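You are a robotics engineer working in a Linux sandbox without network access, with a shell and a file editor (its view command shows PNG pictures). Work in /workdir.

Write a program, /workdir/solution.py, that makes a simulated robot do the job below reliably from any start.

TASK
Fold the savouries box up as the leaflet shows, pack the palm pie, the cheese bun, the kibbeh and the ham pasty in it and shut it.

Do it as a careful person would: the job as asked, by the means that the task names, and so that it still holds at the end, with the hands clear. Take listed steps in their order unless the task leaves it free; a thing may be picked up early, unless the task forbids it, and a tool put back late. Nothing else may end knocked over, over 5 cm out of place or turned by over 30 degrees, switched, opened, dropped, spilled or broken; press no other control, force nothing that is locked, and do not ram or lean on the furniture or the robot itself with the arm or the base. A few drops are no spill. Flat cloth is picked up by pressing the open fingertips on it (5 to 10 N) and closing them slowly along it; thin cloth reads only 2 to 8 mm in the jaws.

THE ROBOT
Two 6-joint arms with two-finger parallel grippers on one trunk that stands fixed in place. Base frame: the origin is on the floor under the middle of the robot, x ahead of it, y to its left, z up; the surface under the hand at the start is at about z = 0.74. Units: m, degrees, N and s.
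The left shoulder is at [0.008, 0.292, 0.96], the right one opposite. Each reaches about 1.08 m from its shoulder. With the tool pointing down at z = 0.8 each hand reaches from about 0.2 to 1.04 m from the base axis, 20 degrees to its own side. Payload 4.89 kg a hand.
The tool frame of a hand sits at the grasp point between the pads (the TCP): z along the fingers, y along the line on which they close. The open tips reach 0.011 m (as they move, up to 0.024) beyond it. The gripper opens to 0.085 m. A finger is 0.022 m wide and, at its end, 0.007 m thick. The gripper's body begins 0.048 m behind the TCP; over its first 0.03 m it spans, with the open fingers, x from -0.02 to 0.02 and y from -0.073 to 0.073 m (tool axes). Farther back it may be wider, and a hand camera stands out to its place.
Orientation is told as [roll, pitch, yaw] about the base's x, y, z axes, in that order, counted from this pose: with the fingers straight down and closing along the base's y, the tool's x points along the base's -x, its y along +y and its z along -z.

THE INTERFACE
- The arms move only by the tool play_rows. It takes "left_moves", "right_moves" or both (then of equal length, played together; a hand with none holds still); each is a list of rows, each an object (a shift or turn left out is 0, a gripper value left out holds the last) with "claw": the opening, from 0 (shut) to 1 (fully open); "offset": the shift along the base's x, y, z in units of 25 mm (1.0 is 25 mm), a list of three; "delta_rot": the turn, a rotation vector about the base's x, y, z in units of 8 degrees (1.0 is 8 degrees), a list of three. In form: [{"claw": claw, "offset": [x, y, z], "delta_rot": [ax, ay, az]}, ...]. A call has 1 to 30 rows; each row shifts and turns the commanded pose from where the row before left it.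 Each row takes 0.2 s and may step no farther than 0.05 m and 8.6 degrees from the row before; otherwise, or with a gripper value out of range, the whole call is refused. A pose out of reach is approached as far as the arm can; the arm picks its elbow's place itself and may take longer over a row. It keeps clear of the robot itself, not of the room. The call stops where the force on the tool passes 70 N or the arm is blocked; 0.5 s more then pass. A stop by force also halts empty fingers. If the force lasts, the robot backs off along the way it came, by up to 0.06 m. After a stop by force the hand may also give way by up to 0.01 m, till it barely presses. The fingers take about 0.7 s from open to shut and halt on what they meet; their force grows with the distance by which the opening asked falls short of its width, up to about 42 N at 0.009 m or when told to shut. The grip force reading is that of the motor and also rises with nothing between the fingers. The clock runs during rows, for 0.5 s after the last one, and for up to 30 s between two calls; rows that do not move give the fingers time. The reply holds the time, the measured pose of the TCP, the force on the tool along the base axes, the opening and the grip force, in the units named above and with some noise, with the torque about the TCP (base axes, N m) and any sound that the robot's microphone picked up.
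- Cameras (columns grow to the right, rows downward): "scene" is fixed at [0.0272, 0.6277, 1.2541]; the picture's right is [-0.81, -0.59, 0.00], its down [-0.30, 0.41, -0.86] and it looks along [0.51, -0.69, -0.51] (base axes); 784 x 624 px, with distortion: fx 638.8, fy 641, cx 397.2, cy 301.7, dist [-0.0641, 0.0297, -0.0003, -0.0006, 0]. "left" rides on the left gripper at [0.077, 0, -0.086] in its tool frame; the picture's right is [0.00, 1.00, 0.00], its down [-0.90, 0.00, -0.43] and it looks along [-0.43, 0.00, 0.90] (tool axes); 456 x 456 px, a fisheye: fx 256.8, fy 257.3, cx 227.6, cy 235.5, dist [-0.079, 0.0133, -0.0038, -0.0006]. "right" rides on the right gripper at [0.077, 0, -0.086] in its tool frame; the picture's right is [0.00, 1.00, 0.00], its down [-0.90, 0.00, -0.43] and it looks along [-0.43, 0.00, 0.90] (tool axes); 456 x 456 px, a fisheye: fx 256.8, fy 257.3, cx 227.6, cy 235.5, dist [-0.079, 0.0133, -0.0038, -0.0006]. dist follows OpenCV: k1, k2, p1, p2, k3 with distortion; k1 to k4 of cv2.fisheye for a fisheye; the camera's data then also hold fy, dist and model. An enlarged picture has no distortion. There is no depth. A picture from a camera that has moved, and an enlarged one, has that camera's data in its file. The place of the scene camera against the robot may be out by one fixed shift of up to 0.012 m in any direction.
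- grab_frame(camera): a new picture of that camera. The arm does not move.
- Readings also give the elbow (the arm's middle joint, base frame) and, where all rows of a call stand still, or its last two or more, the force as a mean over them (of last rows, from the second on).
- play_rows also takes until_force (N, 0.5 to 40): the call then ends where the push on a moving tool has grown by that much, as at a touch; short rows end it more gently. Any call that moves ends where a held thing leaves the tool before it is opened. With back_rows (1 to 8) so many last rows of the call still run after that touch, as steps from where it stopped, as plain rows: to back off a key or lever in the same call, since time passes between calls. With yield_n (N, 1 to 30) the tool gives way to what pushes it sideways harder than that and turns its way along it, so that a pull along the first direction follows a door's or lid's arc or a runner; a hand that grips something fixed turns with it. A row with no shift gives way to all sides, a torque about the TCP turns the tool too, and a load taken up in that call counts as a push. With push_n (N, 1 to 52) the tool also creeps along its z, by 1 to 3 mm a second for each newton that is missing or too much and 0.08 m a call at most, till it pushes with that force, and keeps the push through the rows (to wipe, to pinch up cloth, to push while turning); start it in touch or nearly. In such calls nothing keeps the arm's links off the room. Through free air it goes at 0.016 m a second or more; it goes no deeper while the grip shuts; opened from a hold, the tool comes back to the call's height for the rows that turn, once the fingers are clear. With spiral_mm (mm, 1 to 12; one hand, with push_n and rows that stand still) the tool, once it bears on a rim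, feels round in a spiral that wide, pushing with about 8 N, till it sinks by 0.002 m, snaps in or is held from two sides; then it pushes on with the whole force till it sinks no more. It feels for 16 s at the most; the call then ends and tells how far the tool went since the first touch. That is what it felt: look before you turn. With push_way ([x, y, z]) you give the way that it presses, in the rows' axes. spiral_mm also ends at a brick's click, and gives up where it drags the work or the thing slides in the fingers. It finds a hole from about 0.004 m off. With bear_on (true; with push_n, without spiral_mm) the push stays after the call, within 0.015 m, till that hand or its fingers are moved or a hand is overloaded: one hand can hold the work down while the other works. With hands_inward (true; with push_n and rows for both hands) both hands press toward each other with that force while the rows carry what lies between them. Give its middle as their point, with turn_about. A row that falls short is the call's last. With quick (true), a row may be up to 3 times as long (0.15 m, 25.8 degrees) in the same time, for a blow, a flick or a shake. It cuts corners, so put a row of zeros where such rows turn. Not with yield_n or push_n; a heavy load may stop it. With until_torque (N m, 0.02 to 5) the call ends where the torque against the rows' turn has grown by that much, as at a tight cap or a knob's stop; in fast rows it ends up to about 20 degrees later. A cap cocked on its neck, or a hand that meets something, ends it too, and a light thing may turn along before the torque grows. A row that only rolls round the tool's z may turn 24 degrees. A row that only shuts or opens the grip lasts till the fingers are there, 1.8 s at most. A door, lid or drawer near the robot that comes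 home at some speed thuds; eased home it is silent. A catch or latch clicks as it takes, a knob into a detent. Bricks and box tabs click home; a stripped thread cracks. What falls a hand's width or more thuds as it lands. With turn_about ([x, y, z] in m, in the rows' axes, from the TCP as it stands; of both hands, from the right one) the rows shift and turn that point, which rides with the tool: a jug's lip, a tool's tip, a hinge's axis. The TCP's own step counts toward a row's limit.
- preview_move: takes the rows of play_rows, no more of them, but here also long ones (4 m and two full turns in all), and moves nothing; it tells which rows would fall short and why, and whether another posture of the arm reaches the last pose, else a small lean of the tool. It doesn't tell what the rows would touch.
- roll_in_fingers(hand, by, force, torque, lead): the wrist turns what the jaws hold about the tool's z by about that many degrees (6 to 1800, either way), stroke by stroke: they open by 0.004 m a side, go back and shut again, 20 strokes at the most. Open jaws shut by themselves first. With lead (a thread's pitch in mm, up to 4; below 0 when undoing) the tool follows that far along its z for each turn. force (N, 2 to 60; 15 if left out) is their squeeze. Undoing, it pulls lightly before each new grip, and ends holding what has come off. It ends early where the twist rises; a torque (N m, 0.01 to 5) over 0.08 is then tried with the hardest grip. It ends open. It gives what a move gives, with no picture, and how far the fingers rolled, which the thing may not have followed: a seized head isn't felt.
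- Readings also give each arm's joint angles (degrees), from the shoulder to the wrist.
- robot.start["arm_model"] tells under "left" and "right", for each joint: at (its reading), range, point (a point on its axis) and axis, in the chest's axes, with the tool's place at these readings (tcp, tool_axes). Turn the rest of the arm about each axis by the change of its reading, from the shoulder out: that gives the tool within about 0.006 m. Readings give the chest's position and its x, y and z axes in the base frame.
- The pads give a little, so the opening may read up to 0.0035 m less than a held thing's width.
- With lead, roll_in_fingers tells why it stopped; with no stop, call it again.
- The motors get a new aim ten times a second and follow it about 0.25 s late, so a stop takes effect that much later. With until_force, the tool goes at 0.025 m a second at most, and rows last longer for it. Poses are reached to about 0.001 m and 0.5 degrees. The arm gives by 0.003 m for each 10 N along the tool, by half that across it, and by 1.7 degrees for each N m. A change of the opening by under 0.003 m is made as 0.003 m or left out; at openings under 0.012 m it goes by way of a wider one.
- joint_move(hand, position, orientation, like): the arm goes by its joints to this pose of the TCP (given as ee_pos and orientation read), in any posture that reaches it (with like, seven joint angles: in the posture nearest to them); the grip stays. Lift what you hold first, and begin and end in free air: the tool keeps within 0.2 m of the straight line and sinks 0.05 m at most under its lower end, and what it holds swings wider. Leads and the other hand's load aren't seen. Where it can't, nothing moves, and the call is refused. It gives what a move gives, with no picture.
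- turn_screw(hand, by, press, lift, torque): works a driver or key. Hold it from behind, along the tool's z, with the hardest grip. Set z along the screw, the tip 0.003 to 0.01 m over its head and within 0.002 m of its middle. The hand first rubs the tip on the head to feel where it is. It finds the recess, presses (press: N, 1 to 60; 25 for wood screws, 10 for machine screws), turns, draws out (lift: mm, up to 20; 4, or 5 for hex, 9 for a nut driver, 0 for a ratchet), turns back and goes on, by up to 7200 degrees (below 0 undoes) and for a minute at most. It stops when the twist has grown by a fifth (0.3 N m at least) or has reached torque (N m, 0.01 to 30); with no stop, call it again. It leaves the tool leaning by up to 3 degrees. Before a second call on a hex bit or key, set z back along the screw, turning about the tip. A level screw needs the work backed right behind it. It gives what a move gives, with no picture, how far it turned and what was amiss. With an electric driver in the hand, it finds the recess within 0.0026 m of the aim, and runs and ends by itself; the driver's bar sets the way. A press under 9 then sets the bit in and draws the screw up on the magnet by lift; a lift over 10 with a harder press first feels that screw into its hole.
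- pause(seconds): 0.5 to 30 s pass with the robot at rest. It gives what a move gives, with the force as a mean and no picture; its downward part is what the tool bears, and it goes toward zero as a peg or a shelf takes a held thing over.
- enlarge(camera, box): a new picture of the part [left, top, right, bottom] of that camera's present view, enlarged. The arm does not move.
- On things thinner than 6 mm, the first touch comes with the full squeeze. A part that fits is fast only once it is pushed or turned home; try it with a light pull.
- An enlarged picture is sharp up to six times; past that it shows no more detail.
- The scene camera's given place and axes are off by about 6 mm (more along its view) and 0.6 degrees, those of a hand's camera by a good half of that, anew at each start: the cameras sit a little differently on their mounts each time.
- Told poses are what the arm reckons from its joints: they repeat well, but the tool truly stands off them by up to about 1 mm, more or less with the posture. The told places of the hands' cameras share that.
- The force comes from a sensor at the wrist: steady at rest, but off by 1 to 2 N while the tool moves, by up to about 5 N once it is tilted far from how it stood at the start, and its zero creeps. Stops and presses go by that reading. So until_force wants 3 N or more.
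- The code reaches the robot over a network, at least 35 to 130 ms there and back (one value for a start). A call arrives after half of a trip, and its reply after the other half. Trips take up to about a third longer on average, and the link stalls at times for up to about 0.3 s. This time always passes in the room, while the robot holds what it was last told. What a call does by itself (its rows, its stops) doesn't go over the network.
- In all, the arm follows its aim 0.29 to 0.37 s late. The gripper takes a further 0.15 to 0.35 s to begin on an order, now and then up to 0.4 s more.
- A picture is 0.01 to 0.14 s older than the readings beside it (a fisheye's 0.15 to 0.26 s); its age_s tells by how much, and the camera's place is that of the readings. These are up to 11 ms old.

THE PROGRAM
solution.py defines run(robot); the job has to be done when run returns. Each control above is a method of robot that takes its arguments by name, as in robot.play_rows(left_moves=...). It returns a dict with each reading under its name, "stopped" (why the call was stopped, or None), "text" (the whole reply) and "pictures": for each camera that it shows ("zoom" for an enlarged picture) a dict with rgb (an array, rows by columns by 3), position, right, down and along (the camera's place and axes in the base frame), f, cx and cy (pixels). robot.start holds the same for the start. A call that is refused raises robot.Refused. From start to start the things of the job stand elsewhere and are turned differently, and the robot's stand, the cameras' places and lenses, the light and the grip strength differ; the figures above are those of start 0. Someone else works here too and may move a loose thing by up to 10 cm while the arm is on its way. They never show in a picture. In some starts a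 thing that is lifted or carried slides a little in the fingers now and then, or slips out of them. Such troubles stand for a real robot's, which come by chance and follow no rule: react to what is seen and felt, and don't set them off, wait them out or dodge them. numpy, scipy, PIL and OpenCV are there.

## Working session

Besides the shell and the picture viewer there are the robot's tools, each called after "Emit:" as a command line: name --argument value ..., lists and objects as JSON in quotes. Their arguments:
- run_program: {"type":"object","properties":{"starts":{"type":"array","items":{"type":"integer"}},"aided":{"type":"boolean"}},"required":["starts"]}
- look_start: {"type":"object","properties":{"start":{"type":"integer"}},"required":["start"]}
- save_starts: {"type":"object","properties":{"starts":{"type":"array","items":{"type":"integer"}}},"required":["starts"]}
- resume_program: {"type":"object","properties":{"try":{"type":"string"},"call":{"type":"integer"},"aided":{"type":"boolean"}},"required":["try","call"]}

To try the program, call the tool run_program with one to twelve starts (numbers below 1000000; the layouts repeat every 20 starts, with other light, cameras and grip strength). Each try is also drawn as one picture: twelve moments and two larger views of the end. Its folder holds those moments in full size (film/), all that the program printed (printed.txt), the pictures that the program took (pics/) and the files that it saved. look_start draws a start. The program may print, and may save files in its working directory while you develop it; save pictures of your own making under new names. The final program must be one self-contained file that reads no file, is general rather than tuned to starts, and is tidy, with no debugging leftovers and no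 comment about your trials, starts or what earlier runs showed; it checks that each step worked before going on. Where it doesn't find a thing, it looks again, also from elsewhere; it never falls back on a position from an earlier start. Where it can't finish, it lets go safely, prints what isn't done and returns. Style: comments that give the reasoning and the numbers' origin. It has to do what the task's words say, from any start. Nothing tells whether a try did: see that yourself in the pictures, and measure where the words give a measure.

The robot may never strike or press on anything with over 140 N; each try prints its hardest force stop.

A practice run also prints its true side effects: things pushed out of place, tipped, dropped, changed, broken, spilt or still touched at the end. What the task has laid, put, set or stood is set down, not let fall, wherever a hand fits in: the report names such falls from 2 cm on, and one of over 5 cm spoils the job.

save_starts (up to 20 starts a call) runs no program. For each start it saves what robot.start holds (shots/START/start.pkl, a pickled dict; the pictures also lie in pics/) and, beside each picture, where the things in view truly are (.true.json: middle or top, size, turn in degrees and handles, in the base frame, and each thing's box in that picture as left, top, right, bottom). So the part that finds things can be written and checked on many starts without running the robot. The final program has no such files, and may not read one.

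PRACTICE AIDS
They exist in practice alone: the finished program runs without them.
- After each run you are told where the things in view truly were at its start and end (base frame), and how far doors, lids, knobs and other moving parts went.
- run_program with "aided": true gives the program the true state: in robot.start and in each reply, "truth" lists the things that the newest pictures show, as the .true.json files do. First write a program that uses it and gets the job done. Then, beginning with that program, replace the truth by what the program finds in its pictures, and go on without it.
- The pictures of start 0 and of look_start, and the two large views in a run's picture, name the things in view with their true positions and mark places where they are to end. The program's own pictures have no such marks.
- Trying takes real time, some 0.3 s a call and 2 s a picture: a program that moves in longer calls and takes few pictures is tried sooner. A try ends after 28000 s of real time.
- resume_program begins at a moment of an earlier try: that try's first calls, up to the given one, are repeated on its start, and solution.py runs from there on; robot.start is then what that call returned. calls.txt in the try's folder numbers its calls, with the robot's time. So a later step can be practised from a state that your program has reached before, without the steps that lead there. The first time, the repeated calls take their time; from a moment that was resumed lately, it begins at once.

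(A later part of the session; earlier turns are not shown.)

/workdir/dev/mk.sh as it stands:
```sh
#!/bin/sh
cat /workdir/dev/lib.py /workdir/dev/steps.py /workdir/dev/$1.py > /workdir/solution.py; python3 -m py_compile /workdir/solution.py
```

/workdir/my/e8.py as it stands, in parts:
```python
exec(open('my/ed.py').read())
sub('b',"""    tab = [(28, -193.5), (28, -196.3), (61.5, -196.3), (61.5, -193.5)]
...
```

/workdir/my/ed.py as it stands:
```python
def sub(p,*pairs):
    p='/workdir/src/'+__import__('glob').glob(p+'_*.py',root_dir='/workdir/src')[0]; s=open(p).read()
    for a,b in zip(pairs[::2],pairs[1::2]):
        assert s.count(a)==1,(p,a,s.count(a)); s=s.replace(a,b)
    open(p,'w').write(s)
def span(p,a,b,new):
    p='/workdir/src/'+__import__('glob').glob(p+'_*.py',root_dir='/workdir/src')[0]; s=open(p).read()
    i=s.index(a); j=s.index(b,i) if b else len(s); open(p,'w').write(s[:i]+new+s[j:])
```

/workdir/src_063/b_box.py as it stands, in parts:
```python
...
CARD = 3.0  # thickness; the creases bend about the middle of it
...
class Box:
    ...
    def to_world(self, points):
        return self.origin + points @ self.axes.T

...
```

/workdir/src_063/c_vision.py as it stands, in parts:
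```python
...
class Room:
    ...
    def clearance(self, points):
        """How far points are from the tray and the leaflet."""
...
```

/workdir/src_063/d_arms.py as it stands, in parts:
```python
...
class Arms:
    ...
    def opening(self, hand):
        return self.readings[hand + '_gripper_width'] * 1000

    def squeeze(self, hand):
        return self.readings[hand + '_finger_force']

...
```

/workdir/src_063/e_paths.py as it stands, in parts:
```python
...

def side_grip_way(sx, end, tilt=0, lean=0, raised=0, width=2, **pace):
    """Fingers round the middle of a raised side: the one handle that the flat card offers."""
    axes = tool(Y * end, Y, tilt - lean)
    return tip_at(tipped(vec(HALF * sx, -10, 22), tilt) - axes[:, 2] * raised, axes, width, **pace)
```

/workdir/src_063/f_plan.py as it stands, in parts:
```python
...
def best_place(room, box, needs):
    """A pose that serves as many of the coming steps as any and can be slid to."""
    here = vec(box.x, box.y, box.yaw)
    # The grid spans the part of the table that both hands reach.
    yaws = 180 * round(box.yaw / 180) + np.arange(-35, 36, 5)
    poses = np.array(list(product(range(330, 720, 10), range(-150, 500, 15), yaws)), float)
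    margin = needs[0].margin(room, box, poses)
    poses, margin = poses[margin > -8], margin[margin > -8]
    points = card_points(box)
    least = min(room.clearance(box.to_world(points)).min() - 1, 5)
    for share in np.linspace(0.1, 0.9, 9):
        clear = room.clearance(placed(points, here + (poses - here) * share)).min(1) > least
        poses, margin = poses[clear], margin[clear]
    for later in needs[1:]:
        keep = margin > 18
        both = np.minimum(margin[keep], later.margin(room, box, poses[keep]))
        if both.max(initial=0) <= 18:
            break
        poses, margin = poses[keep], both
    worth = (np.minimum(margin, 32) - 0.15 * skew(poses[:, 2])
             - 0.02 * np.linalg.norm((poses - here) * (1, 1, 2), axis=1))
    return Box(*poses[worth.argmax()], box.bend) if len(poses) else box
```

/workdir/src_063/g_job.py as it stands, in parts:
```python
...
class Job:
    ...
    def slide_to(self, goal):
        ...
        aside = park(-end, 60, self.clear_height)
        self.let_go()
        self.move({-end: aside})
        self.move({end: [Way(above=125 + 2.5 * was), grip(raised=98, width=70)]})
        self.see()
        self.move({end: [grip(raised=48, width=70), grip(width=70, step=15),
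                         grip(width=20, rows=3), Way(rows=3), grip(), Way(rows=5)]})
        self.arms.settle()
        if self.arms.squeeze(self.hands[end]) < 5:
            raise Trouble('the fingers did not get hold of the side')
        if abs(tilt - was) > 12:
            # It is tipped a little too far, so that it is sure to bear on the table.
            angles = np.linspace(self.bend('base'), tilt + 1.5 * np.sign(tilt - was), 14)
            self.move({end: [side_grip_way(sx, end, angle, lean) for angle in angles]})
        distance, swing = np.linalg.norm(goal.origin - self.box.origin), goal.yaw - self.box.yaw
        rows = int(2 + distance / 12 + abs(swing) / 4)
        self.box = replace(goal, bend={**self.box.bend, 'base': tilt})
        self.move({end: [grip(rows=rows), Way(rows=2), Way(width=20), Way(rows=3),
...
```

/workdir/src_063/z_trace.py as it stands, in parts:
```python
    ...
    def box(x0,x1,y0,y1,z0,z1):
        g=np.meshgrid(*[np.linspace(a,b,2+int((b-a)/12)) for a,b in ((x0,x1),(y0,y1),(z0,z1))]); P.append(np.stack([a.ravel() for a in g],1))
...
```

```bash
cd /workdir && python3 - <<'E'
exec(open('my/ed.py').read())
sub('f',"""    least = min(room.clearance(box.to_world(points)).min() - 1, 5)
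""","""    # The points are 14 apart, so a corner of the card may stand out by about that much.
    least = min(room.clearance(box.to_world(points)).min() - 1, 14)
""")
sub('e',"raised=0, width=2, **pace):","raised=0, width=0, **pace):")
sub('g',"""        if self.arms.squeeze(self.hands[end]) < 5:
""","""        if not CARD / 2 < self.arms.opening(self.hands[end]) < 3 * CARD:
""")
E
(python3 my/t5.py 0 1 2 3 4 5 6 7 8 9 > /tmp/a.txt 2>&1 & python3 my/t5.py 10 11 12 13 14 15 16 17 18 19 >/tmp/b.txt 2>&1; wait; cat /tmp/a.txt /tmp/b.txt | sed 's/ routes.*//'); grep -h "slide_to" -A0 runs/063_start91/log.txt | cut -c1-150 | head -20; grep -h -o "_gripper_width[^,]*" runs/063_start91/*.txt | head -3
```

```text
0 [469 -33  24] -1,1: 19 19 19 10 19 50 12 12 [470,-30,0] 72 85 42
1 [426 181  -3] 1,1: 7 7 [470,345,-15] 21 25 [480,210,-5] 23 19 23 22 43 40 42
2 [428 223  -6] 1,1: 54 [530,390,0] 38 32 [480,210,-5] 23 23 19 23 22 43 40 42
3 [516  64  18] -1,1: 47 47 47 46 10 32 13 13 7 70 42
4 [435 197  41] -1,1: 62 [440,105,-15] 21 21 21 21 21 21 [440,105,0] 42 89 77 42
5 [463 300   6] 1,1: 51 [500,270,-5] 28 26 32 12 [570,150,15] 31 41 49 49 37 42
6 [425 138  11] -1,1: 11 11 [490,195,-5] 27 39 24 23 32 26 46 45 42
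7 [480 281 -47] -1,1: 30 [500,165,-30] 24 24 [480,210,-5] 61 21 19 23 22 43 40 42
8 [427  94 -12] -1,1: 62 62 23 38 31 77 8 35 80 87 67
9 [528  41 -24] -1,1: 25 25 25 25 25 50 52 21 77 81 42
10 [462 169  17] -1,1: 56 56 [450,90,-15] 49 56 32 60 44 33 79 91 51
11 [ 418  319 -174] 1,1: 43 7 26 [400,135,-215] 30 [440,210,-205] 24 24 7 9 [410,285,-190] 38 70 36
12 [528 195 -27] -1,1: 27 [480,195,-10] 27 27 27 27 24 40 19 40 40 40
13 [571 190  -9] -1,1: 26 20 47 [520,165,-10] 32 25 25 32 27 32 32 32
14 [504 126  35] -1,1: 52 [470,150,-10] 50 31 51 28 45 34 28 69 64 42
15 [473 208  19] -1,1: 30 30 [500,240,-5] 28 38 27 [530,150,0] 33 53 37 55 61 34
16 [541  90  -9] -1,1: 62 62 89 82 16 48 55 40 72 73 73
17 [414 271 -20] 1,1: 28 [520,240,-15] 46 46 46 31 [520,150,0] 36 42 42 58 50 35
18 [593 204  61] -1,1: 15 [520,165,-10] 35 35 35 27 25 35 27 35 35 35
19 [380 236  19] 1,1: 62 [480,150,20] 30 27 30 29 48 [530,60,20] 32 32 72 50 30
#35 45s let_go:1359<slide_to L(2 -44 103)w0g26.3  
#36 48s slide_to:1424<make_room L(1 -199 180)w85  
#37 49s slide_to:1425<make_room R(81 -10 121)w70  
--
#42 56s slide_to:1427<make_room R(81 -10 24)w3g27.8 RS=90 
#44 64s slide_to:1439<make_room L(0 -199 180)w85 R(81 -10 140)w70 |box(-4.6 0.2 -0.4) RS=70 
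--
#81 122s let_go:1359<slide_to L(0 -43 103)w0g26.0  
#82 124s slide_to:1424<make_room R(-1 259 178)w85  
#83 127s slide_to:1425<make_room L(-81 -9 120)w70  
--
#88 134s slide_to:1427<make_room L(-82 -10 25)F(2 -1 6)w3g27.5 LS=90 
#91 146s slide_to:1439<make_room L(-81 -9 140)w70 R(0 258 179)w85 |box(2.4 -11.1 2.6) LS=69 
--
#120 193s let_go:1359<slide_to R(2 43 105)w0g24.3  
#121 197s slide_to:1424<make_room R(-0 259 179)w85  
#122 198s slide_to:1425<make_room L(-81 -9 118)w70  
--
#127 205s slide_to:1427<make_room L(-80 -9 21)w3g27.6 |box(1.1 -5.3 -0.0) LS=90 
#129 213s slide_to:1439<make_room L(-81 -8 139)w70 R(-0 259 178)w85 |box(4.6 -4.3 0.8) LS=70 
```

```bash
cd /workdir && ls && ls src && cat mk.sh && wc -l src/*
```

```text
__pycache__
dev
dv.py
lg
lk
mk.sh
my
pics
runs
shots
sm
solution.py
src
src_053
src_058
src_062
src_063
src_pre_tidy
start0
a_head.py
b_box.py
c_vision.py
d_arms.py
e_paths.py
f_plan.py
g_job.py
z_trace.py
#!/bin/sh
cd /workdir; : > solution.py; for n in "$@"; do cat src/$n*.py >> solution.py; done; python3 -m py_compile solution.py
    47 src/a_head.py
   135 src/b_box.py
   390 src/c_vision.py
   182 src/d_arms.py
   316 src/e_paths.py
   152 src/f_plan.py
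   701 src/g_job.py
   167 src/z_trace.py
  2090 total
```

```bash
cd /workdir && ./mk.sh a b c d e f g && python3 my/lint.py && cat src/a_head.py src/b_box.py src/d_arms.py
```

```text
unused def run
dups [] long 0 lines 1923
"""Fold the savouries box, pack the four savouries in it and shut it.

Lengths are in mm, angles in degrees and forces in N. Work on the box is given in the box frame:
its origin is on the table under the middle of the base, +y points to the lid and +z up.
"""
import re
from contextlib import suppress
from dataclasses import dataclass, field, replace
from functools import partial
from itertools import permutations, product

import cv2
import numpy as np
from scipy.ndimage import maximum_filter1d
from scipy.spatial import ConvexHull
from scipy.spatial.transform import Rotation

X, Y, Z = np.eye(3)
TABLE = 740.0  # height of the table top, from the task
HANDS = ('left', 'right')


class Trouble(Exception):
    """A step did not go as it should."""


def vec(*values):
    return np.array(values, float)


def cs(angle):
    return np.cos(np.radians(angle)), np.sin(np.radians(angle))


def turn(axis, angle):
    """Matrix of a turn about a unit axis."""
    return Rotation.from_rotvec(axis * np.radians(angle)).as_matrix()


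def heading(direction):
    return np.degrees(np.arctan2(direction[1], direction[0]))


def wrap(angle):
    return (angle + 180) % 360 - 180


# ----------------------------------------------------------------------------------------------
# The box: stiff panels joined by creases. Sizes are measured on pictures of the flat blank.
# ----------------------------------------------------------------------------------------------

CARD = 3.0  # thickness; the creases bend about the middle of it
HALF = 81.6  # from the middle of the base to the crease of each wall
WALL = 53.4  # from that crease to the top of a wall
EAR = 78.4  # y of the creases between the sides and their ears
LID_HALF, LID_START, LID_END = 77.0, 134.8, 288.0


@dataclass
class Panel:
    parent: str
    crease: np.ndarray  # a point on its crease
    out: np.ndarray  # the way it points from there when flat
    outline: np.ndarray


def make_panels():
    def panel(parent, crease, out, outline):
        return Panel(parent, vec(*crease, CARD / 2), out, np.array(outline, float))

    def both(half):
        return half + [(-x, y) for x, y in reversed(half)]

    inner = [(28, -193.5), (28, -196.3), (61.5, -196.3), (61.5, -193.5),  # a tab
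             (76.5, -193.5), (79.3, -141.5)]
    panels = {
        # The base is as if hinged to the table: it tips about its back edge to lie on the lid.
        'base': panel('', (0, HALF), -Y, both([(HALF, -HALF), (HALF, HALF)])),
        'front wall': panel('base', (0, -HALF), -Y, both([(83, -134.6), (83, -HALF)])),
        'wall top': panel('front wall', (0, -134.6), -Y, both([(79.3, -141.5), (79.3, -134.6)])),
        'inner wall': panel('wall top', (0, -141.5), -Y, both(inner)),
        'back wall': panel('base', (0, HALF), Y, both([(83, HALF), (83, LID_START)])),
        'lid': panel('back wall', (0, LID_START), Y, both([(78.5, LID_START), (78.5, LID_END)])),
        'flap': panel('lid', (0, LID_END), Y, both([(73, LID_END), (61.3, 333.4)])),
    }
    side = [(HALF, -EAR), (135, -EAR), (135, EAR), (HALF, EAR)]
    ear = [(85, EAR), (133.3, EAR), (133.3, 118), (123, 138.7), (85, 138.7)]
    wing = [(77, 140), (94, 146.6), (110.7, 166.5), (123, 190.3), (123, 263.3), (77, 282)]
    for sx in (-1, 1):
        panels['side', sx] = panel('base', (HALF * sx, 0), X * sx, side * vec(sx, 1))
        panels['wing', sx] = panel('lid', (LID_HALF * sx, 0), X * sx, wing * vec(sx, 1))
        for sy in (-1, 1):
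            panels['ear', sx, sy] = panel(('side', sx), (0, EAR * sy), Y * sy, ear * vec(sx, sy))
    return panels


PANELS = make_panels()


def rim(outline, pitch):
    """Evenly spread points along a polygon, with the outward normal at each (both in 3-D)."""
    following = np.roll(outline, -1, 0)
    sense = np.sign(np.sum(outline[:, 0] * following[:, 1] - outline[:, 1] * following[:, 0]))
    points, normals = [], []
    for a, b in zip(outline, following):
        length = np.linalg.norm(b - a)
        count = max(1, round(length / pitch))
        points += [vec(*(a + (b - a) * (i + 0.5) / count), 0) for i in range(count)]
        normals += [vec(b[1] - a[1], a[0] - b[0], 0) * sense / length] * count
    return np.array(points), np.array(normals)


RIMS = {name: rim(panel.outline, 5) for name, panel in PANELS.items()}


@dataclass
class Box:
    """Where the box stands and how far each crease is bent (0 is flat)."""
    x: float
    y: float
    yaw: float
    bend: dict = field(default_factory=dict)

    @property
    def axes(self):
        return turn(Z, self.yaw)

    @property
    def origin(self):
        return vec(self.x, self.y, TABLE)

    def to_world(self, points):
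        return self.origin + points @ self.axes.T

    def to_box(self, points):
        return (points - self.origin) @ self.axes

    def bent(self, bends):
        return replace(self, bend={**self.bend, **bends})

    def frames(self):
        """For each panel, the turn and shift that take its flat shape to where it is now."""
        frames = {'': (self.axes, self.origin)}
        for name, panel in PANELS.items():
            axes, shift = frames[panel.parent]
            # The two creases of the wall top are too close to be told apart: they share one value.
            angle = self.bend.get('wall top' if name == 'inner wall' else name)
            if angle:
                fold = turn(np.cross(panel.out, Z), angle)
                axes, shift = axes @ fold, shift + axes @ (panel.crease - fold @ panel.crease)
            frames[name] = axes, shift
        return frames

    def rims(self, names):
        """Points round both faces of these panels, and for each a point 1 mm further round."""
        frames = self.frames()
        rims = [np.empty((2, 0, 3))]
        for name in names:
            (points, normals), (axes, shift) = RIMS[name], frames[name]
            pairs = np.stack([points, points + np.cross(Z, normals)])
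            rims += [(pairs + Z * z) @ axes.T + shift for z in (0, CARD)]
        return np.hstack(rims)

    def hides(self, names, eye, points):
        """Which points lie behind one of these panels, as seen from `eye`."""
        frames, hidden = self.frames(), np.zeros(points.shape[:-1], bool)
        for name in names:
            (axes, shift), outline = frames[name], PANELS[name].outline
            near, far = (eye - shift) @ axes - Z * CARD / 2, (points - shift) @ axes - Z * CARD / 2
            through = (near[2] * far[..., 2] < 0) & (abs(far[..., 2]) > CARD)
            spot = near + (far - near) * (abs(near[2]) / (abs(near[2]) + abs(far[..., 2:])))
            inside = (spot[..., :2] > outline.min(0) + 2) & (spot[..., :2] < outline.max(0) - 2)
            hidden |= through & inside.all(-1)
        return hidden

    def faces(self):
        """Both faces of every panel, as rings of points close enough to follow a lens's curve."""
        frames = self.frames()
        return [(RIMS[name][0] + Z * z) @ frames[name][0].T + frames[name][1]
                for name in PANELS for z in (0, CARD)]


# ----------------------------------------------------------------------------------------------
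# Moving: waypoints for the fingertips, played as rows.
# ----------------------------------------------------------------------------------------------

OPEN = 85.0
GIVE = 0.35  # mm that an arm gives for each newton, as measured at the fingertips
WORLD = Box(0, 0, 0)  # the base frame, raised to the table top
SIDE = {'left': 1, 'right': -1}
SHOULDER = {hand: vec(60, 420 * side, 960) for hand, side in SIDE.items()}  # from the arm model
# An arm's stretch: under 160 the wrist meets the shoulder, and at 817 the arm is straight.
FOLDED, STRETCHED = 160, 805


def tip_depth(width):
    """How far the fingertips reach past the TCP: they swing on links of 57 mm as they open."""
    return np.sqrt(57.15 ** 2 - (width / 2 - 5.5) ** 2) - 32.7


def tool(camera, toward=None, lean=0):
    """Axes of a hand that points down, with its camera to one side and its wrist leaning over."""
    axes = np.stack([camera, np.cross(-Z, camera), -Z], 1)
    return turn(np.cross(Z, toward), lean) @ axes if lean else axes


@dataclass
class Way:
    """A waypoint of the TCP. What is left out stays as it was, so Way() waits for a row."""
    place: np.ndarray = None
    axes: np.ndarray = None
    width: float = None
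    by: np.ndarray = None  # a shift from the waypoint before
    above: float = None  # rise to at least this height
    rows: int = 1  # take at least so many rows (of 0.2 s)
    step: float = 45.0  # and go at most so far in one


def tip_offset(axes, width, finger):
    side = 0 if finger is None else np.sign(finger @ axes[:, 1])
    return axes @ vec(0, side * width / 2, tip_depth(width))


def tip_at(point, axes, width, finger=None, **pace):
    """Put the tip of the pad on the side `finger` at a point, or else the middle of both tips."""
    return Way(np.array(point, float) - tip_offset(axes, width, finger), axes, width, **pace)


def arm_posture(hand, place, axes):
    """For world poses of a hand: the arm's stretch, its last joint's angle, and its wrist's points.

    From the arm model: the wrist centre is 242 up the tool. The forearm's plane passes 134 outside
    it, through the shoulder. The second wrist joint is 100 from the centre, square to the tool,
    and the first is beside it in that plane. The stretch is from the shoulder to that one.
    """
    side, up = SIDE[hand], -axes[..., 2]
    shoulder, centre = SHOULDER[hand], place + 242 * up
    x, y, _ = np.moveaxis(centre - shoulder, -1, 0)
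    plane = np.arctan2(y, x) + side * np.arcsin(134 / np.maximum(np.hypot(x, y), 135))
    across = np.stack([-np.sin(plane), np.cos(plane), 0 * plane], -1)
    link = np.cross(up, across)
    second = centre + 100 * link / np.linalg.norm(link, axis=-1, keepdims=True)
    first = second + 134 * side * across
    twist = wrap(np.degrees(np.arctan2(-axes[..., 1, 0], -axes[..., 0, 0]) - plane))
    points = [place + 170 * up, centre, (centre + second) / 2, second, (second + first) / 2, first]
    return np.linalg.norm(first - shoulder, axis=-1), twist, np.stack(points, -2)


class Arms:
    """Both arms, with the aim that each was last given and the newest readings."""

    def __init__(self, robot):
        self.robot, self.readings = robot, robot.start
        self.aims = {hand: self.pose(hand) for hand in HANDS}
        self.widths = dict.fromkeys(HANDS)
        self.unsure = set()  # the hands whose aim was last taken from a reading under load
        self.loaded = None  # the hand that carries something: no waypoint opens it
        self.clicks = 0  # how many the microphone has picked up

    def settle(self, seconds=0.5):
        self.readings = self.robot.pause(seconds=seconds)

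    def pose(self, hand):
        angles = Rotation.from_euler('xyz', self.readings[hand + '_orientation'], degrees=True)
        return np.array(self.readings[hand + '_ee_pos']) * 1000, angles.as_matrix() @ tool(-X)

    def opening(self, hand):
        return self.readings[hand + '_gripper_width'] * 1000

    def squeeze(self, hand):
        return self.readings[hand + '_finger_force']

    def force(self, hand, frame):
        return np.array(self.readings[hand + '_force']) @ frame.axes

    def tip(self, hand, frame, finger=None):
        place, axes = self.pose(hand)
        return frame.to_box(place) + tip_offset(frame.axes.T @ axes, self.opening(hand), finger)

    def path(self, hand, ways, frame):
        """The aim (place, axes, width) for each row along the waypoints."""
        (place, axes), width, path = self.aims[hand], self.widths[hand], []
        for way in ways:
            goal = place.copy() if way.place is None else frame.to_world(way.place)
            if way.by is not None:
                goal += frame.axes @ way.by
            if way.above is not None:
                goal[2] = max(goal[2], TABLE + way.above)
                # An arm that is nearly straight can only rise if it draws in as well.
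                excess = max(0, arm_posture(hand, goal, axes)[0] - STRETCHED)
                outward = (goal - SHOULDER[hand]) * (1, 1, 0)
                goal -= outward / np.linalg.norm(outward) * excess
            goal_axes = axes if way.axes is None else frame.axes @ way.axes
            if way.width is not None and hand != self.loaded:
                width = way.width
            # Of the two ways round, take the one that keeps the last joint within its range.
            spin = wrap(heading(goal_axes[:, 0]) - heading(axes[:, 0]))
            twist = arm_posture(hand, goal, goal_axes)[1] - arm_posture(hand, place, axes)[1]
            spin += 360 * round((twist - spin) / 360)
            tilt = Rotation.from_matrix((turn(Z, spin) @ axes).T @ goal_axes).as_rotvec()
            # A row may turn by 8.6 degrees.
            shift, angle = goal - place, abs(spin) + np.degrees(np.linalg.norm(tilt))
            rows = int(np.ceil(max(way.rows, np.linalg.norm(shift) / way.step, angle / 8.4) - 1e-6))
            for share in np.arange(1, rows + 1) / rows:
                leaning = axes @ Rotation.from_rotvec(tilt * share).as_matrix()
                path.append((place + shift * share, turn(Z, spin * share) @ leaning, width))
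            place, axes = goal, goal_axes
        return path

    def play(self, paths, **options):
        """One call of play_rows."""
        moves, kept = {}, (dict(self.aims), dict(self.widths))
        for hand, path in paths.items():
            rows = moves[hand + '_moves'] = []
            for place, axes, width in path:
                before, before_axes = self.aims[hand]
                change = Rotation.from_matrix(axes @ before_axes.T).as_rotvec()
                rows.append({'offset': list((place - before) / 25),
                             'delta_rot': list(np.degrees(change) / 8)})
                if width is not None and width != self.widths[hand]:
                    rows[-1]['claw'] = min(1.0, width / 85.3)
                self.aims[hand], self.widths[hand] = (place, axes), width
        try:
            self.readings = self.robot.play_rows(**moves, **options)
        except self.robot.Refused as refusal:
            self.aims, self.widths = kept
            raise Trouble(f'the robot refused a move ({refusal})') from refusal
        self.clicks += self.readings['text'].count('click')
        if self.readings['stopped'] or 'out of reach' in self.readings['text']:
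            self.forget_aims()

    def forget_aims(self):
        """After a stop the robot goes on from where the hands are, not where they were sent."""
        self.aims = {hand: self.pose(hand) for hand in HANDS}
        self.widths = dict.fromkeys(HANDS)
        self.unsure = set(HANDS)

    def trim_aims(self):
        """A stop under load leaves an aim a few mm off. A free hand at rest shows by how much."""
        for hand in HANDS:
            off = np.linalg.norm(self.pose(hand)[0] - self.aims[hand][0])
            if (hand in self.unsure or off > 3) and np.linalg.norm(self.force(hand, WORLD)) < 5:
                self.aims[hand] = self.pose(hand)
                self.unsure.discard(hand)

    def move(self, ways, frame, stop_at_slip=False):
        """Play waypoints for one hand or for both together."""
        paths = {hand: self.path(hand, ways.get(hand) or [Way()], frame) for hand in HANDS}
        length = max(map(len, paths.values()))
        paths = {hand: path + path[-1:] * (length - len(path)) for hand, path in paths.items()}
        done, restarts = 0, 0
        while done < length:
            self.play({hand: path[done:done + 30] for hand, path in paths.items()})
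            text = self.readings['text']
            if 'held thing left' in text and not stop_at_slip and restarts < 6:
                # Card that springs off the fingers counts as that too. The caller looks afterward.
                done += int(re.search(r'in row (\d+)', text).group(1)) - 1
                restarts += 1
            elif self.readings['stopped'] or 'out of reach' in text:
                raise Trouble(f"a move fell short ({self.readings['stopped'] or 'out of reach'})")
            else:
                done += 30
```

```bash
cd /workdir && sed -n 1,360p src/g_job.py
```

```text
# ----------------------------------------------------------------------------------------------
# The job. Each step looks at what is still to do, does it and checks it, so it can be repeated.
# ----------------------------------------------------------------------------------------------

SIDES = (('side', -1), ('side', 1))
# How the creases stand with the front locked, with the box tipped onto its lid, and when shut.
LOCKED = dict.fromkeys(['front wall', 'wall top', *SIDES], 90)
ON_LID = {'base': 37, 'back wall': 37}
SHUT = {'back wall': 89, 'lid': 92, 'flap': 88}
OVER_LID = 265  # with the TCP this high the fingertips pass over the raised lid
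LOWEST_IN_BOX = 7  # with the fingertips this high the knuckles still clear the walls
OVER_WALL, OVER_TRAY = 75, 48  # fingertip heights at which a held savoury passes these
ATTEMPTS = 5


@dataclass
class Step:
    name: str
    do: object
    needs: Needs
    bends: dict = field(default_factory=dict)  # how it leaves the creases that it works on


class Job:
    def __init__(self, robot):
        self.robot, self.arms, self.room = robot, Arms(robot), Room()
        self.mounts = {camera: np.zeros(6) for camera in MOUNT_ERROR}
        self.box = None
        self.hands = {}  # the hand at each end of the box
        self.firm = set()  # creases that are locked at a right angle
        self.holding = None  # the Hold that is in force
        self.picked = None  # the savoury that was last taken up, and from where
        self.attempt = 0  # how often the present step has failed

    # ---- moving and looking

    def move(self, ways):
        self.arms.move({self.hands[end]: path for end, path in ways.items()}, self.box)

    def rows(self, end, ways):
        return len(self.arms.path(self.hands[end], ways, self.box))

    def force(self, end):
        return self.arms.force(self.hands[end], self.box)

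    def bend(self, *names):
        return sum(self.box.bend.get(name, 0) for name in names)

    def look(self, *cameras):
        self.arms.settle()  # a picture is up to 0.26 s old and the arm 0.37 s late
        self.arms.trim_aims()
        return [View(camera, self.robot.grab_frame(camera=camera)['pictures'][camera],
                     self.mounts[camera]) for camera in cameras]

    def look_down(self, middle):
        """Views of a place from both hands, turned three ways, and last from the scene camera."""
        views = []
        for swing, ahead, apart, z in ((0, 0, 130, 250), (80, -20, 110, 210), (150, -40, 150, 230)):
            x, y = max(middle[0], 440) + ahead, middle[1] - 40
            ways = {hand: [Way(above=z), Way(vec(x, y + side * apart, z),
                                             tool(turn(Z, -side * swing) @ -X), OPEN)]
                    for hand, side in SIDE.items()}
            with suppress(Trouble):  # a view from short of the aim is as good
                self.arms.move(ways, WORLD)
            views += self.look(*HANDS)
        return views + self.look('scene')

    def survey(self):
        """Find the blank, correct the three cameras on it, and map what stands round it."""
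        views = [View(camera, picture, self.mounts[camera])
                 for camera, picture in self.robot.start['pictures'].items()]
        # As long as the blank has not shown, the hands look over the middle and both halves.
        for middle in (vec(480, 150), vec(520, 300), vec(520, 0)):
            bare, card = table_map(views)
            evidence = (card - bare) / np.maximum(card + bare, 1)
            score, *pose = match_shape(evidence, WORLD.faces(), range(-180, 180, 4))
            found, earlier = Box(*pose), views
            views = self.look_down(found.to_world(70 * Y) if score > 0.4 else middle)
            fit = fit_box(found, views, calibrate=True, reaches=(12, 8, 4, 2, 2))
            # Every view has to agree: the blank may have been moved between two of them.
            if fit.edges > 900 and all(share_on_bare(fit.box, [v]) < 0.02 for v in views[:-1]):
                self.box, self.hands = fit.box, hands_for(fit.box.yaw)
                self.room.update(views + earlier, self.box)
                if self.room.tray and self.room.leaflet:
                    return
            for mount in self.mounts.values():
                mount[:] = 0
        raise Trouble('the blank, the tray and the leaflet were not all found')

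    def see(self, aims=None, likely=True):
        """Bring the model up to date, after trying to leave some creases bent as in `aims`.

        If the box is not where it was, both hands rise to look for it. Gives each hand's view.
        """
        aims = aims or {}
        for search in (False, True, True):
            if search:
                self.park()
            views = self.look('scene', *HANDS)
            close = views[1:]
            expected = self.box.bent(aims) if likely else self.box
            for box in whereabouts(expected, close) if search else [expected]:
                loose = [name for name in box.bend if box.bend[name] and name not in self.firm]
                rough = replace(fit_box(box, views, loose, slack=10).box, bend=box.bend)
                fit = fit_box(sweep_creases(rough, aims, views), views, loose)
                if (fit.edges > 100 and max(fit.doubt['x'], fit.doubt['y']) < 1.5
                        and share_on_bare(fit.box, close) < 0.02):
                    self.box = fit.box
                    if self.bend('base') < 12:  # it cannot rest tipped so little
                        self.box.bend['base'] = 0
                    return dict(zip(HANDS, close))
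        raise Trouble('the box is not to be made out')

    def hold(self, hold, other):
        """Press the card to the table, while the other hand goes along the waypoints `other`."""
        if self.holding is hold:
            return
        self.let_go()
        self.move({hold.end: [RISE, hold.at(125)], -hold.end: other})
        self.see()
        self.move({hold.end: hold.path()})
        self.holding = hold
        # The arm's give differs with its posture and with the way it is pushed: trim the press.
        for _ in range(2):
            excess = self.force(hold.end) - Z * hold.press
            self.move({hold.end: [Way(by=excess * (0.3, 0.3, GIVE))]})
        if abs(self.force(hold.end)[2] - hold.press) > 12:
            raise Trouble('the holding hand does not press as it should')
        before = self.box
        self.see()
        if np.linalg.norm(self.box.origin - before.origin) > 8:
            raise Trouble('the box moved under the holding hand')

    def let_go(self):
        if self.holding:
            hand, self.holding = self.hands[self.holding.end], None
            unloaded = Way(WORLD.to_box(self.arms.pose(hand)[0]) + Z * 2, step=8)
            self.arms.move({hand: [unloaded, Way(by=Z * 24, step=8), RISE]}, WORLD)

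    @property
    def clear_height(self):
        return OVER_LID if self.bend('back wall') > 10 else 190

    def park(self, away=0):
        self.let_go()
        self.move({end: park(end, away, self.clear_height) for end in self.hands})

    def back_off(self):
        """Let go of the card, lift both hands alike, so that they cannot meet, and part them."""
        def lift(end):
            width = min(OPEN, self.arms.opening(self.hands[end]) + 12)
            return [Way(places[end] + Z * 3, width=width, step=8), Way(rows=4),
                    Way(above=min(places[end][2] + rise, 330), step=20), Way(rows=2)]

        self.holding = None
        places = {end: self.box.to_box(self.arms.pose(hand)[0]) for end, hand in self.hands.items()}
        rise = self.clear_height - min(place[2] for place in places.values())
        self.move({end: lift(end) for end in self.hands})
        self.arms.forget_aims()  # at rest in free air, the hands are where they were sent
        with suppress(Trouble):
            self.move({end: [Way(by=Y * 50 * end)] for end in self.hands})

    # ---- placing the box

    def margin(self, needs, box=None):
        box = box or self.box
        return needs.margin(self.room, box, vec(box.x, box.y, box.yaw)[None])[0]

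    def make_room(self, needs):
        """Slide the box to a better place if the next step would be cramped where it stands."""
        def ease(box):
            return min(self.margin(needs[0], box), 2 * (30 - skew(box.yaw)))

        if self.picked:  # with a savoury in the box or in the hand, no side can be pinched
            return
        for _ in range(3):
            if ease(self.box) > 6 or max(map(self.bend, SIDES)) < 45:
                break
            goal = best_place(self.room, self.box, needs)
            if ease(goal) < ease(self.box) + 5:
                break
            self.slide_to(goal)
        if self.margin(needs[0]) < -8:
            raise Trouble('there is no room to work round the box')

    def slide_to(self, goal):
        """Take the box by a side, tip it as far as `goal` is tipped and slide it there."""
        def worth(choice):
            ways = [side_grip_way(*choice, angle, lean, width=70) for angle in (was, tilt)]
            needs = Needs({choice[1]: ways})
            return min(self.margin(needs), self.margin(needs, goal), 30) - 3 * choice[1]

        def grip(**how):
            return side_grip_way(sx, end, self.bend('base'), lean, **how)

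        was, tilt = self.bend('base'), goal.bend.get('base', 0)
        lean = max(was, tilt) / 2  # the hand leans as far one way at the start as the other after
        ends = (FRONT,) if self.bend('back wall') > 10 else (FRONT, BACK)  # the lid bars the back
        raised = [sx for sx in (-1, 1) if self.bend(('side', sx)) >= 45]
        sx, end = max(product(raised, ends), key=worth)
        aside = park(-end, 60, self.clear_height)
        self.let_go()
        self.move({-end: aside})
        self.move({end: [Way(above=125 + 2.5 * was), grip(raised=98, width=70)]})
        self.see()
        self.move({end: [grip(raised=48, width=70), grip(width=70, step=15),
                         grip(width=20, rows=3), Way(rows=3), grip(), Way(rows=5)]})
        self.arms.settle()
        if not CARD / 2 < self.arms.opening(self.hands[end]) < 3 * CARD:
            raise Trouble('the fingers did not get hold of the side')
        if abs(tilt - was) > 12:
            # It is tipped a little too far, so that it is sure to bear on the table.
            angles = np.linspace(self.bend('base'), tilt + 1.5 * np.sign(tilt - was), 14)
            self.move({end: [side_grip_way(sx, end, angle, lean) for angle in angles]})
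        distance, swing = np.linalg.norm(goal.origin - self.box.origin), goal.yaw - self.box.yaw
        rows = int(2 + distance / 12 + abs(swing) / 4)
        self.box = replace(goal, bend={**self.box.bend, 'base': tilt})
        self.move({end: [grip(rows=rows), Way(rows=2), Way(width=20), Way(rows=3),
                         Way(width=70), Way(rows=4), grip(raised=118, width=70, step=20)],
                   -end: [replace(aside[-1], rows=rows)]})
        self.see({('side', sx): self.bend(('side', sx))})

    def tip_to(self, tilt):
        """Lay the box on its lid (by the bend of the back crease) or stand it on its base (0)."""
        if abs(self.bend('base') - tilt) > 12:
            self.slide_to(self.box.bent({'base': tilt}))
        if abs(self.bend('base') - tilt) > 12:
            raise Trouble('the box does not rest the right way up')

    # ---- folding

    def lift(self, end, lever, top=30):
        """Raise a flat panel by friction on its edge. Gives the lever with its crease as felt."""
        # Pulling toward the robot makes an arm rise by about 1 mm. The holder leans against it.
        sink = 1.2 * max(0, (self.box.axes @ lever.out)[0])
        self.move({end: lever.press_edge(sink), -end: [Way(by=lever.out * 2)]})
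        tip, push = self.arms.tip(self.hands[end], self.box, lever.out), self.force(end) @ lever.out
        beyond = (tip - lever.crease) @ lever.out - lever.length
        if push < 3 or abs(beyond) > 6:
            raise Trouble(f'the edge of {lever.name} is not where it was seen')
        lever = replace(lever, crease=lever.crease + lever.out * beyond)
        # 14.5 N is about twice the push at which friction overcomes the crease.
        squeeze = (beyond + PRESS) / max(push, 4) * (14.5 + 3 * self.attempt)
        self.move({end: lever.lift(top, squeeze, tip[2])})
        if self.force(end) @ lever.out < 5:
            raise Trouble(f'{lever.name} slipped off the pad')
        return lever

    def fold(self, hold, lever, peak, least, dwell=0):
        """Bend a panel to `peak`, for `dwell` rows, till it stays up by `least` degrees."""
        end = -hold.end
        self.tip_to(self.bend('back wall'))  # the panel has to lie flat on the table
        self.hold(hold, [RISE, lever.hover()])
        for _ in range(4):
            rest = self.bend(lever.name)
            if rest >= least:
                return
            if rest < 12:
                felt = self.lift(end, lever)
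                self.move({end: [*felt.get_under(30), *felt.push_over(peak), Way(rows=dwell + 1),
                                 *felt.let_back(peak)],
                           -end: [Way(rows=8), Way(by=-lever.out * 2, rows=8)]})
            else:
                self.move({end: lever.push_again(rest, peak, 2 * dwell + 5) + lever.let_back(peak)})
            self.see({lever.name: least + 5})
        if self.bend(lever.name) < least - 6:
            raise Trouble(f'{lever.name} does not stay up')

    def fold_ears(self, hold):
        """Turn in the two ears at the end that is not held."""
        sy = -hold.end
        self.hold(hold, ear_path(-1, sy)[:2])
        for sx in (-1, 1):
            side, ear = ('side', sx), ('ear', sx, sy)
            if self.bend(ear) < 65:
                viewpoint = tip_at((0, 100 * sy, 130), tool(Y * sy), 50)
                self.move({sy: [*ear_path(sx, sy, self.bend(side)), viewpoint]})
                self.see({side: 66, ear: 91})
            if self.bend(ear) < 65:
                raise Trouble('an ear still stands out')

    def lock_front(self):
        """Raise the front wall, roll the inner wall down over the ears and press its tabs home."""
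        if self.bend('front wall') < 82 or self.arms.clicks < 2:
            self.arms.clicks = 0
            camera = max((X, -X), key=lambda camera: min(self.margin(front_needs(camera)), 15))
            self.raise_front(camera)
            self.roll_front(camera)
            self.seat_front(camera)
            self.see(LOCKED)
        # Left to itself the wall leans out at 65. Tabs that went home before do not click again.
        upright = self.bend('front wall') >= 82 and self.bend('wall top') >= 60
        if not upright or self.arms.clicks + self.attempt < 2:
            raise Trouble('the tabs of the inner wall did not catch')
        self.firm = {'front wall', 'wall top', *SIDES, ('ear', -1, FRONT), ('ear', 1, FRONT)}
        self.box = self.box.bent(dict.fromkeys(self.firm, 89.5))

    def raise_front(self, camera):
        self.hold(BACK_HOLD, [Way(above=150), inner_lever(camera).hover()])
        if self.bend('front wall') < 25:
            self.lift(FRONT, inner_lever(camera), 45)
            self.move({FRONT: raise_front_path(camera) + crease_top_path(camera),
                       BACK: [Way(rows=8), Way(by=Y * 2, rows=8)]})
            self.see({'front wall': 62, 'wall top': 20, **dict.fromkeys(SIDES, 58)})
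        if self.bend('front wall') < 25:
            raise Trouble('the front wall did not come up')
        for _ in range(3):
            low = [side for side in SIDES if self.bend(side) < 66]
            if low:
                self.move({FRONT: [way for _, sx in low for way in nudge_path(sx)]})
                self.see(dict.fromkeys(low, 70))
        if min(map(self.bend, SIDES)) < 60:
            raise Trouble('a side leans out too far to be braced')

    def roll_front(self, camera):
        """The inner wall only passes between the sides while the other hand holds them upright."""
        hand = self.hands[FRONT]
        self.let_go()
        self.move({BACK: brace_path()[:2], FRONT: roll_path(camera)[:2]})
        self.see()
        self.move({BACK: brace_path()})
        if self.force(BACK)[2] < 2:
            raise Trouble('the fingers missed the back ears')
        self.move({FRONT: roll_path(camera)})
        # Wall, ear and inner wall make 9 mm, and up to 13 while the top is not yet bent square.
        for _ in range(3):
            if 13 < self.arms.opening(hand) < 28:
                self.move({FRONT: bite_path(camera, self.arms.opening(hand))})
        if not 6 < self.arms.opening(hand) < 14:
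            raise Trouble('the inner wall did not roll down')

    def seat_front(self, camera):
        """Only the pinch keeps the tabs over their slots, so it stays, and pushes down as well."""
        press = seat_path(camera)
        self.move({BACK: press,
                   FRONT: [Way(rows=self.rows(BACK, press) - 9), Way(by=-Z * 6, rows=6)]})
        # Each tab clicks as it goes home. A push fit takes 45 N at most.
        for z in (45, 41, 38):
            if self.arms.clicks < 2 and self.force(BACK)[2] < 55:
                self.move({BACK: [seat_way(camera, z, step=3), Way()], FRONT: [Way(by=-Z * 2)]})
        self.move({FRONT: [Way(width=12, by=Z * 6, rows=4), Way(rows=3)],
                   BACK: [seat_way(camera, 45, step=3)]})
        self.move({BACK: [seat_way(camera, 72, step=10), *seat_approach(camera)[::-1]]})
        self.move({FRONT: [Way(width=30, rows=3), Way(width=70, rows=3), Way(by=Z * 90, step=20),
                           *park(FRONT)],
                   BACK: park(BACK)})

    def fold_back(self):
        """Fold the back wall and lid up. The box is left lying on them, for wings and flap."""
        if self.bend('back wall') < 27:
            self.hold(WALL_HOLD, tip_over_path()[:2])
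            self.box = self.box.bent(ON_LID)
            self.move({FRONT: tip_over_path()})
            self.park()
            self.see(ON_LID)
        if self.bend('back wall') < 27:
            raise Trouble('the back crease did not take')

    # ---- packing
```

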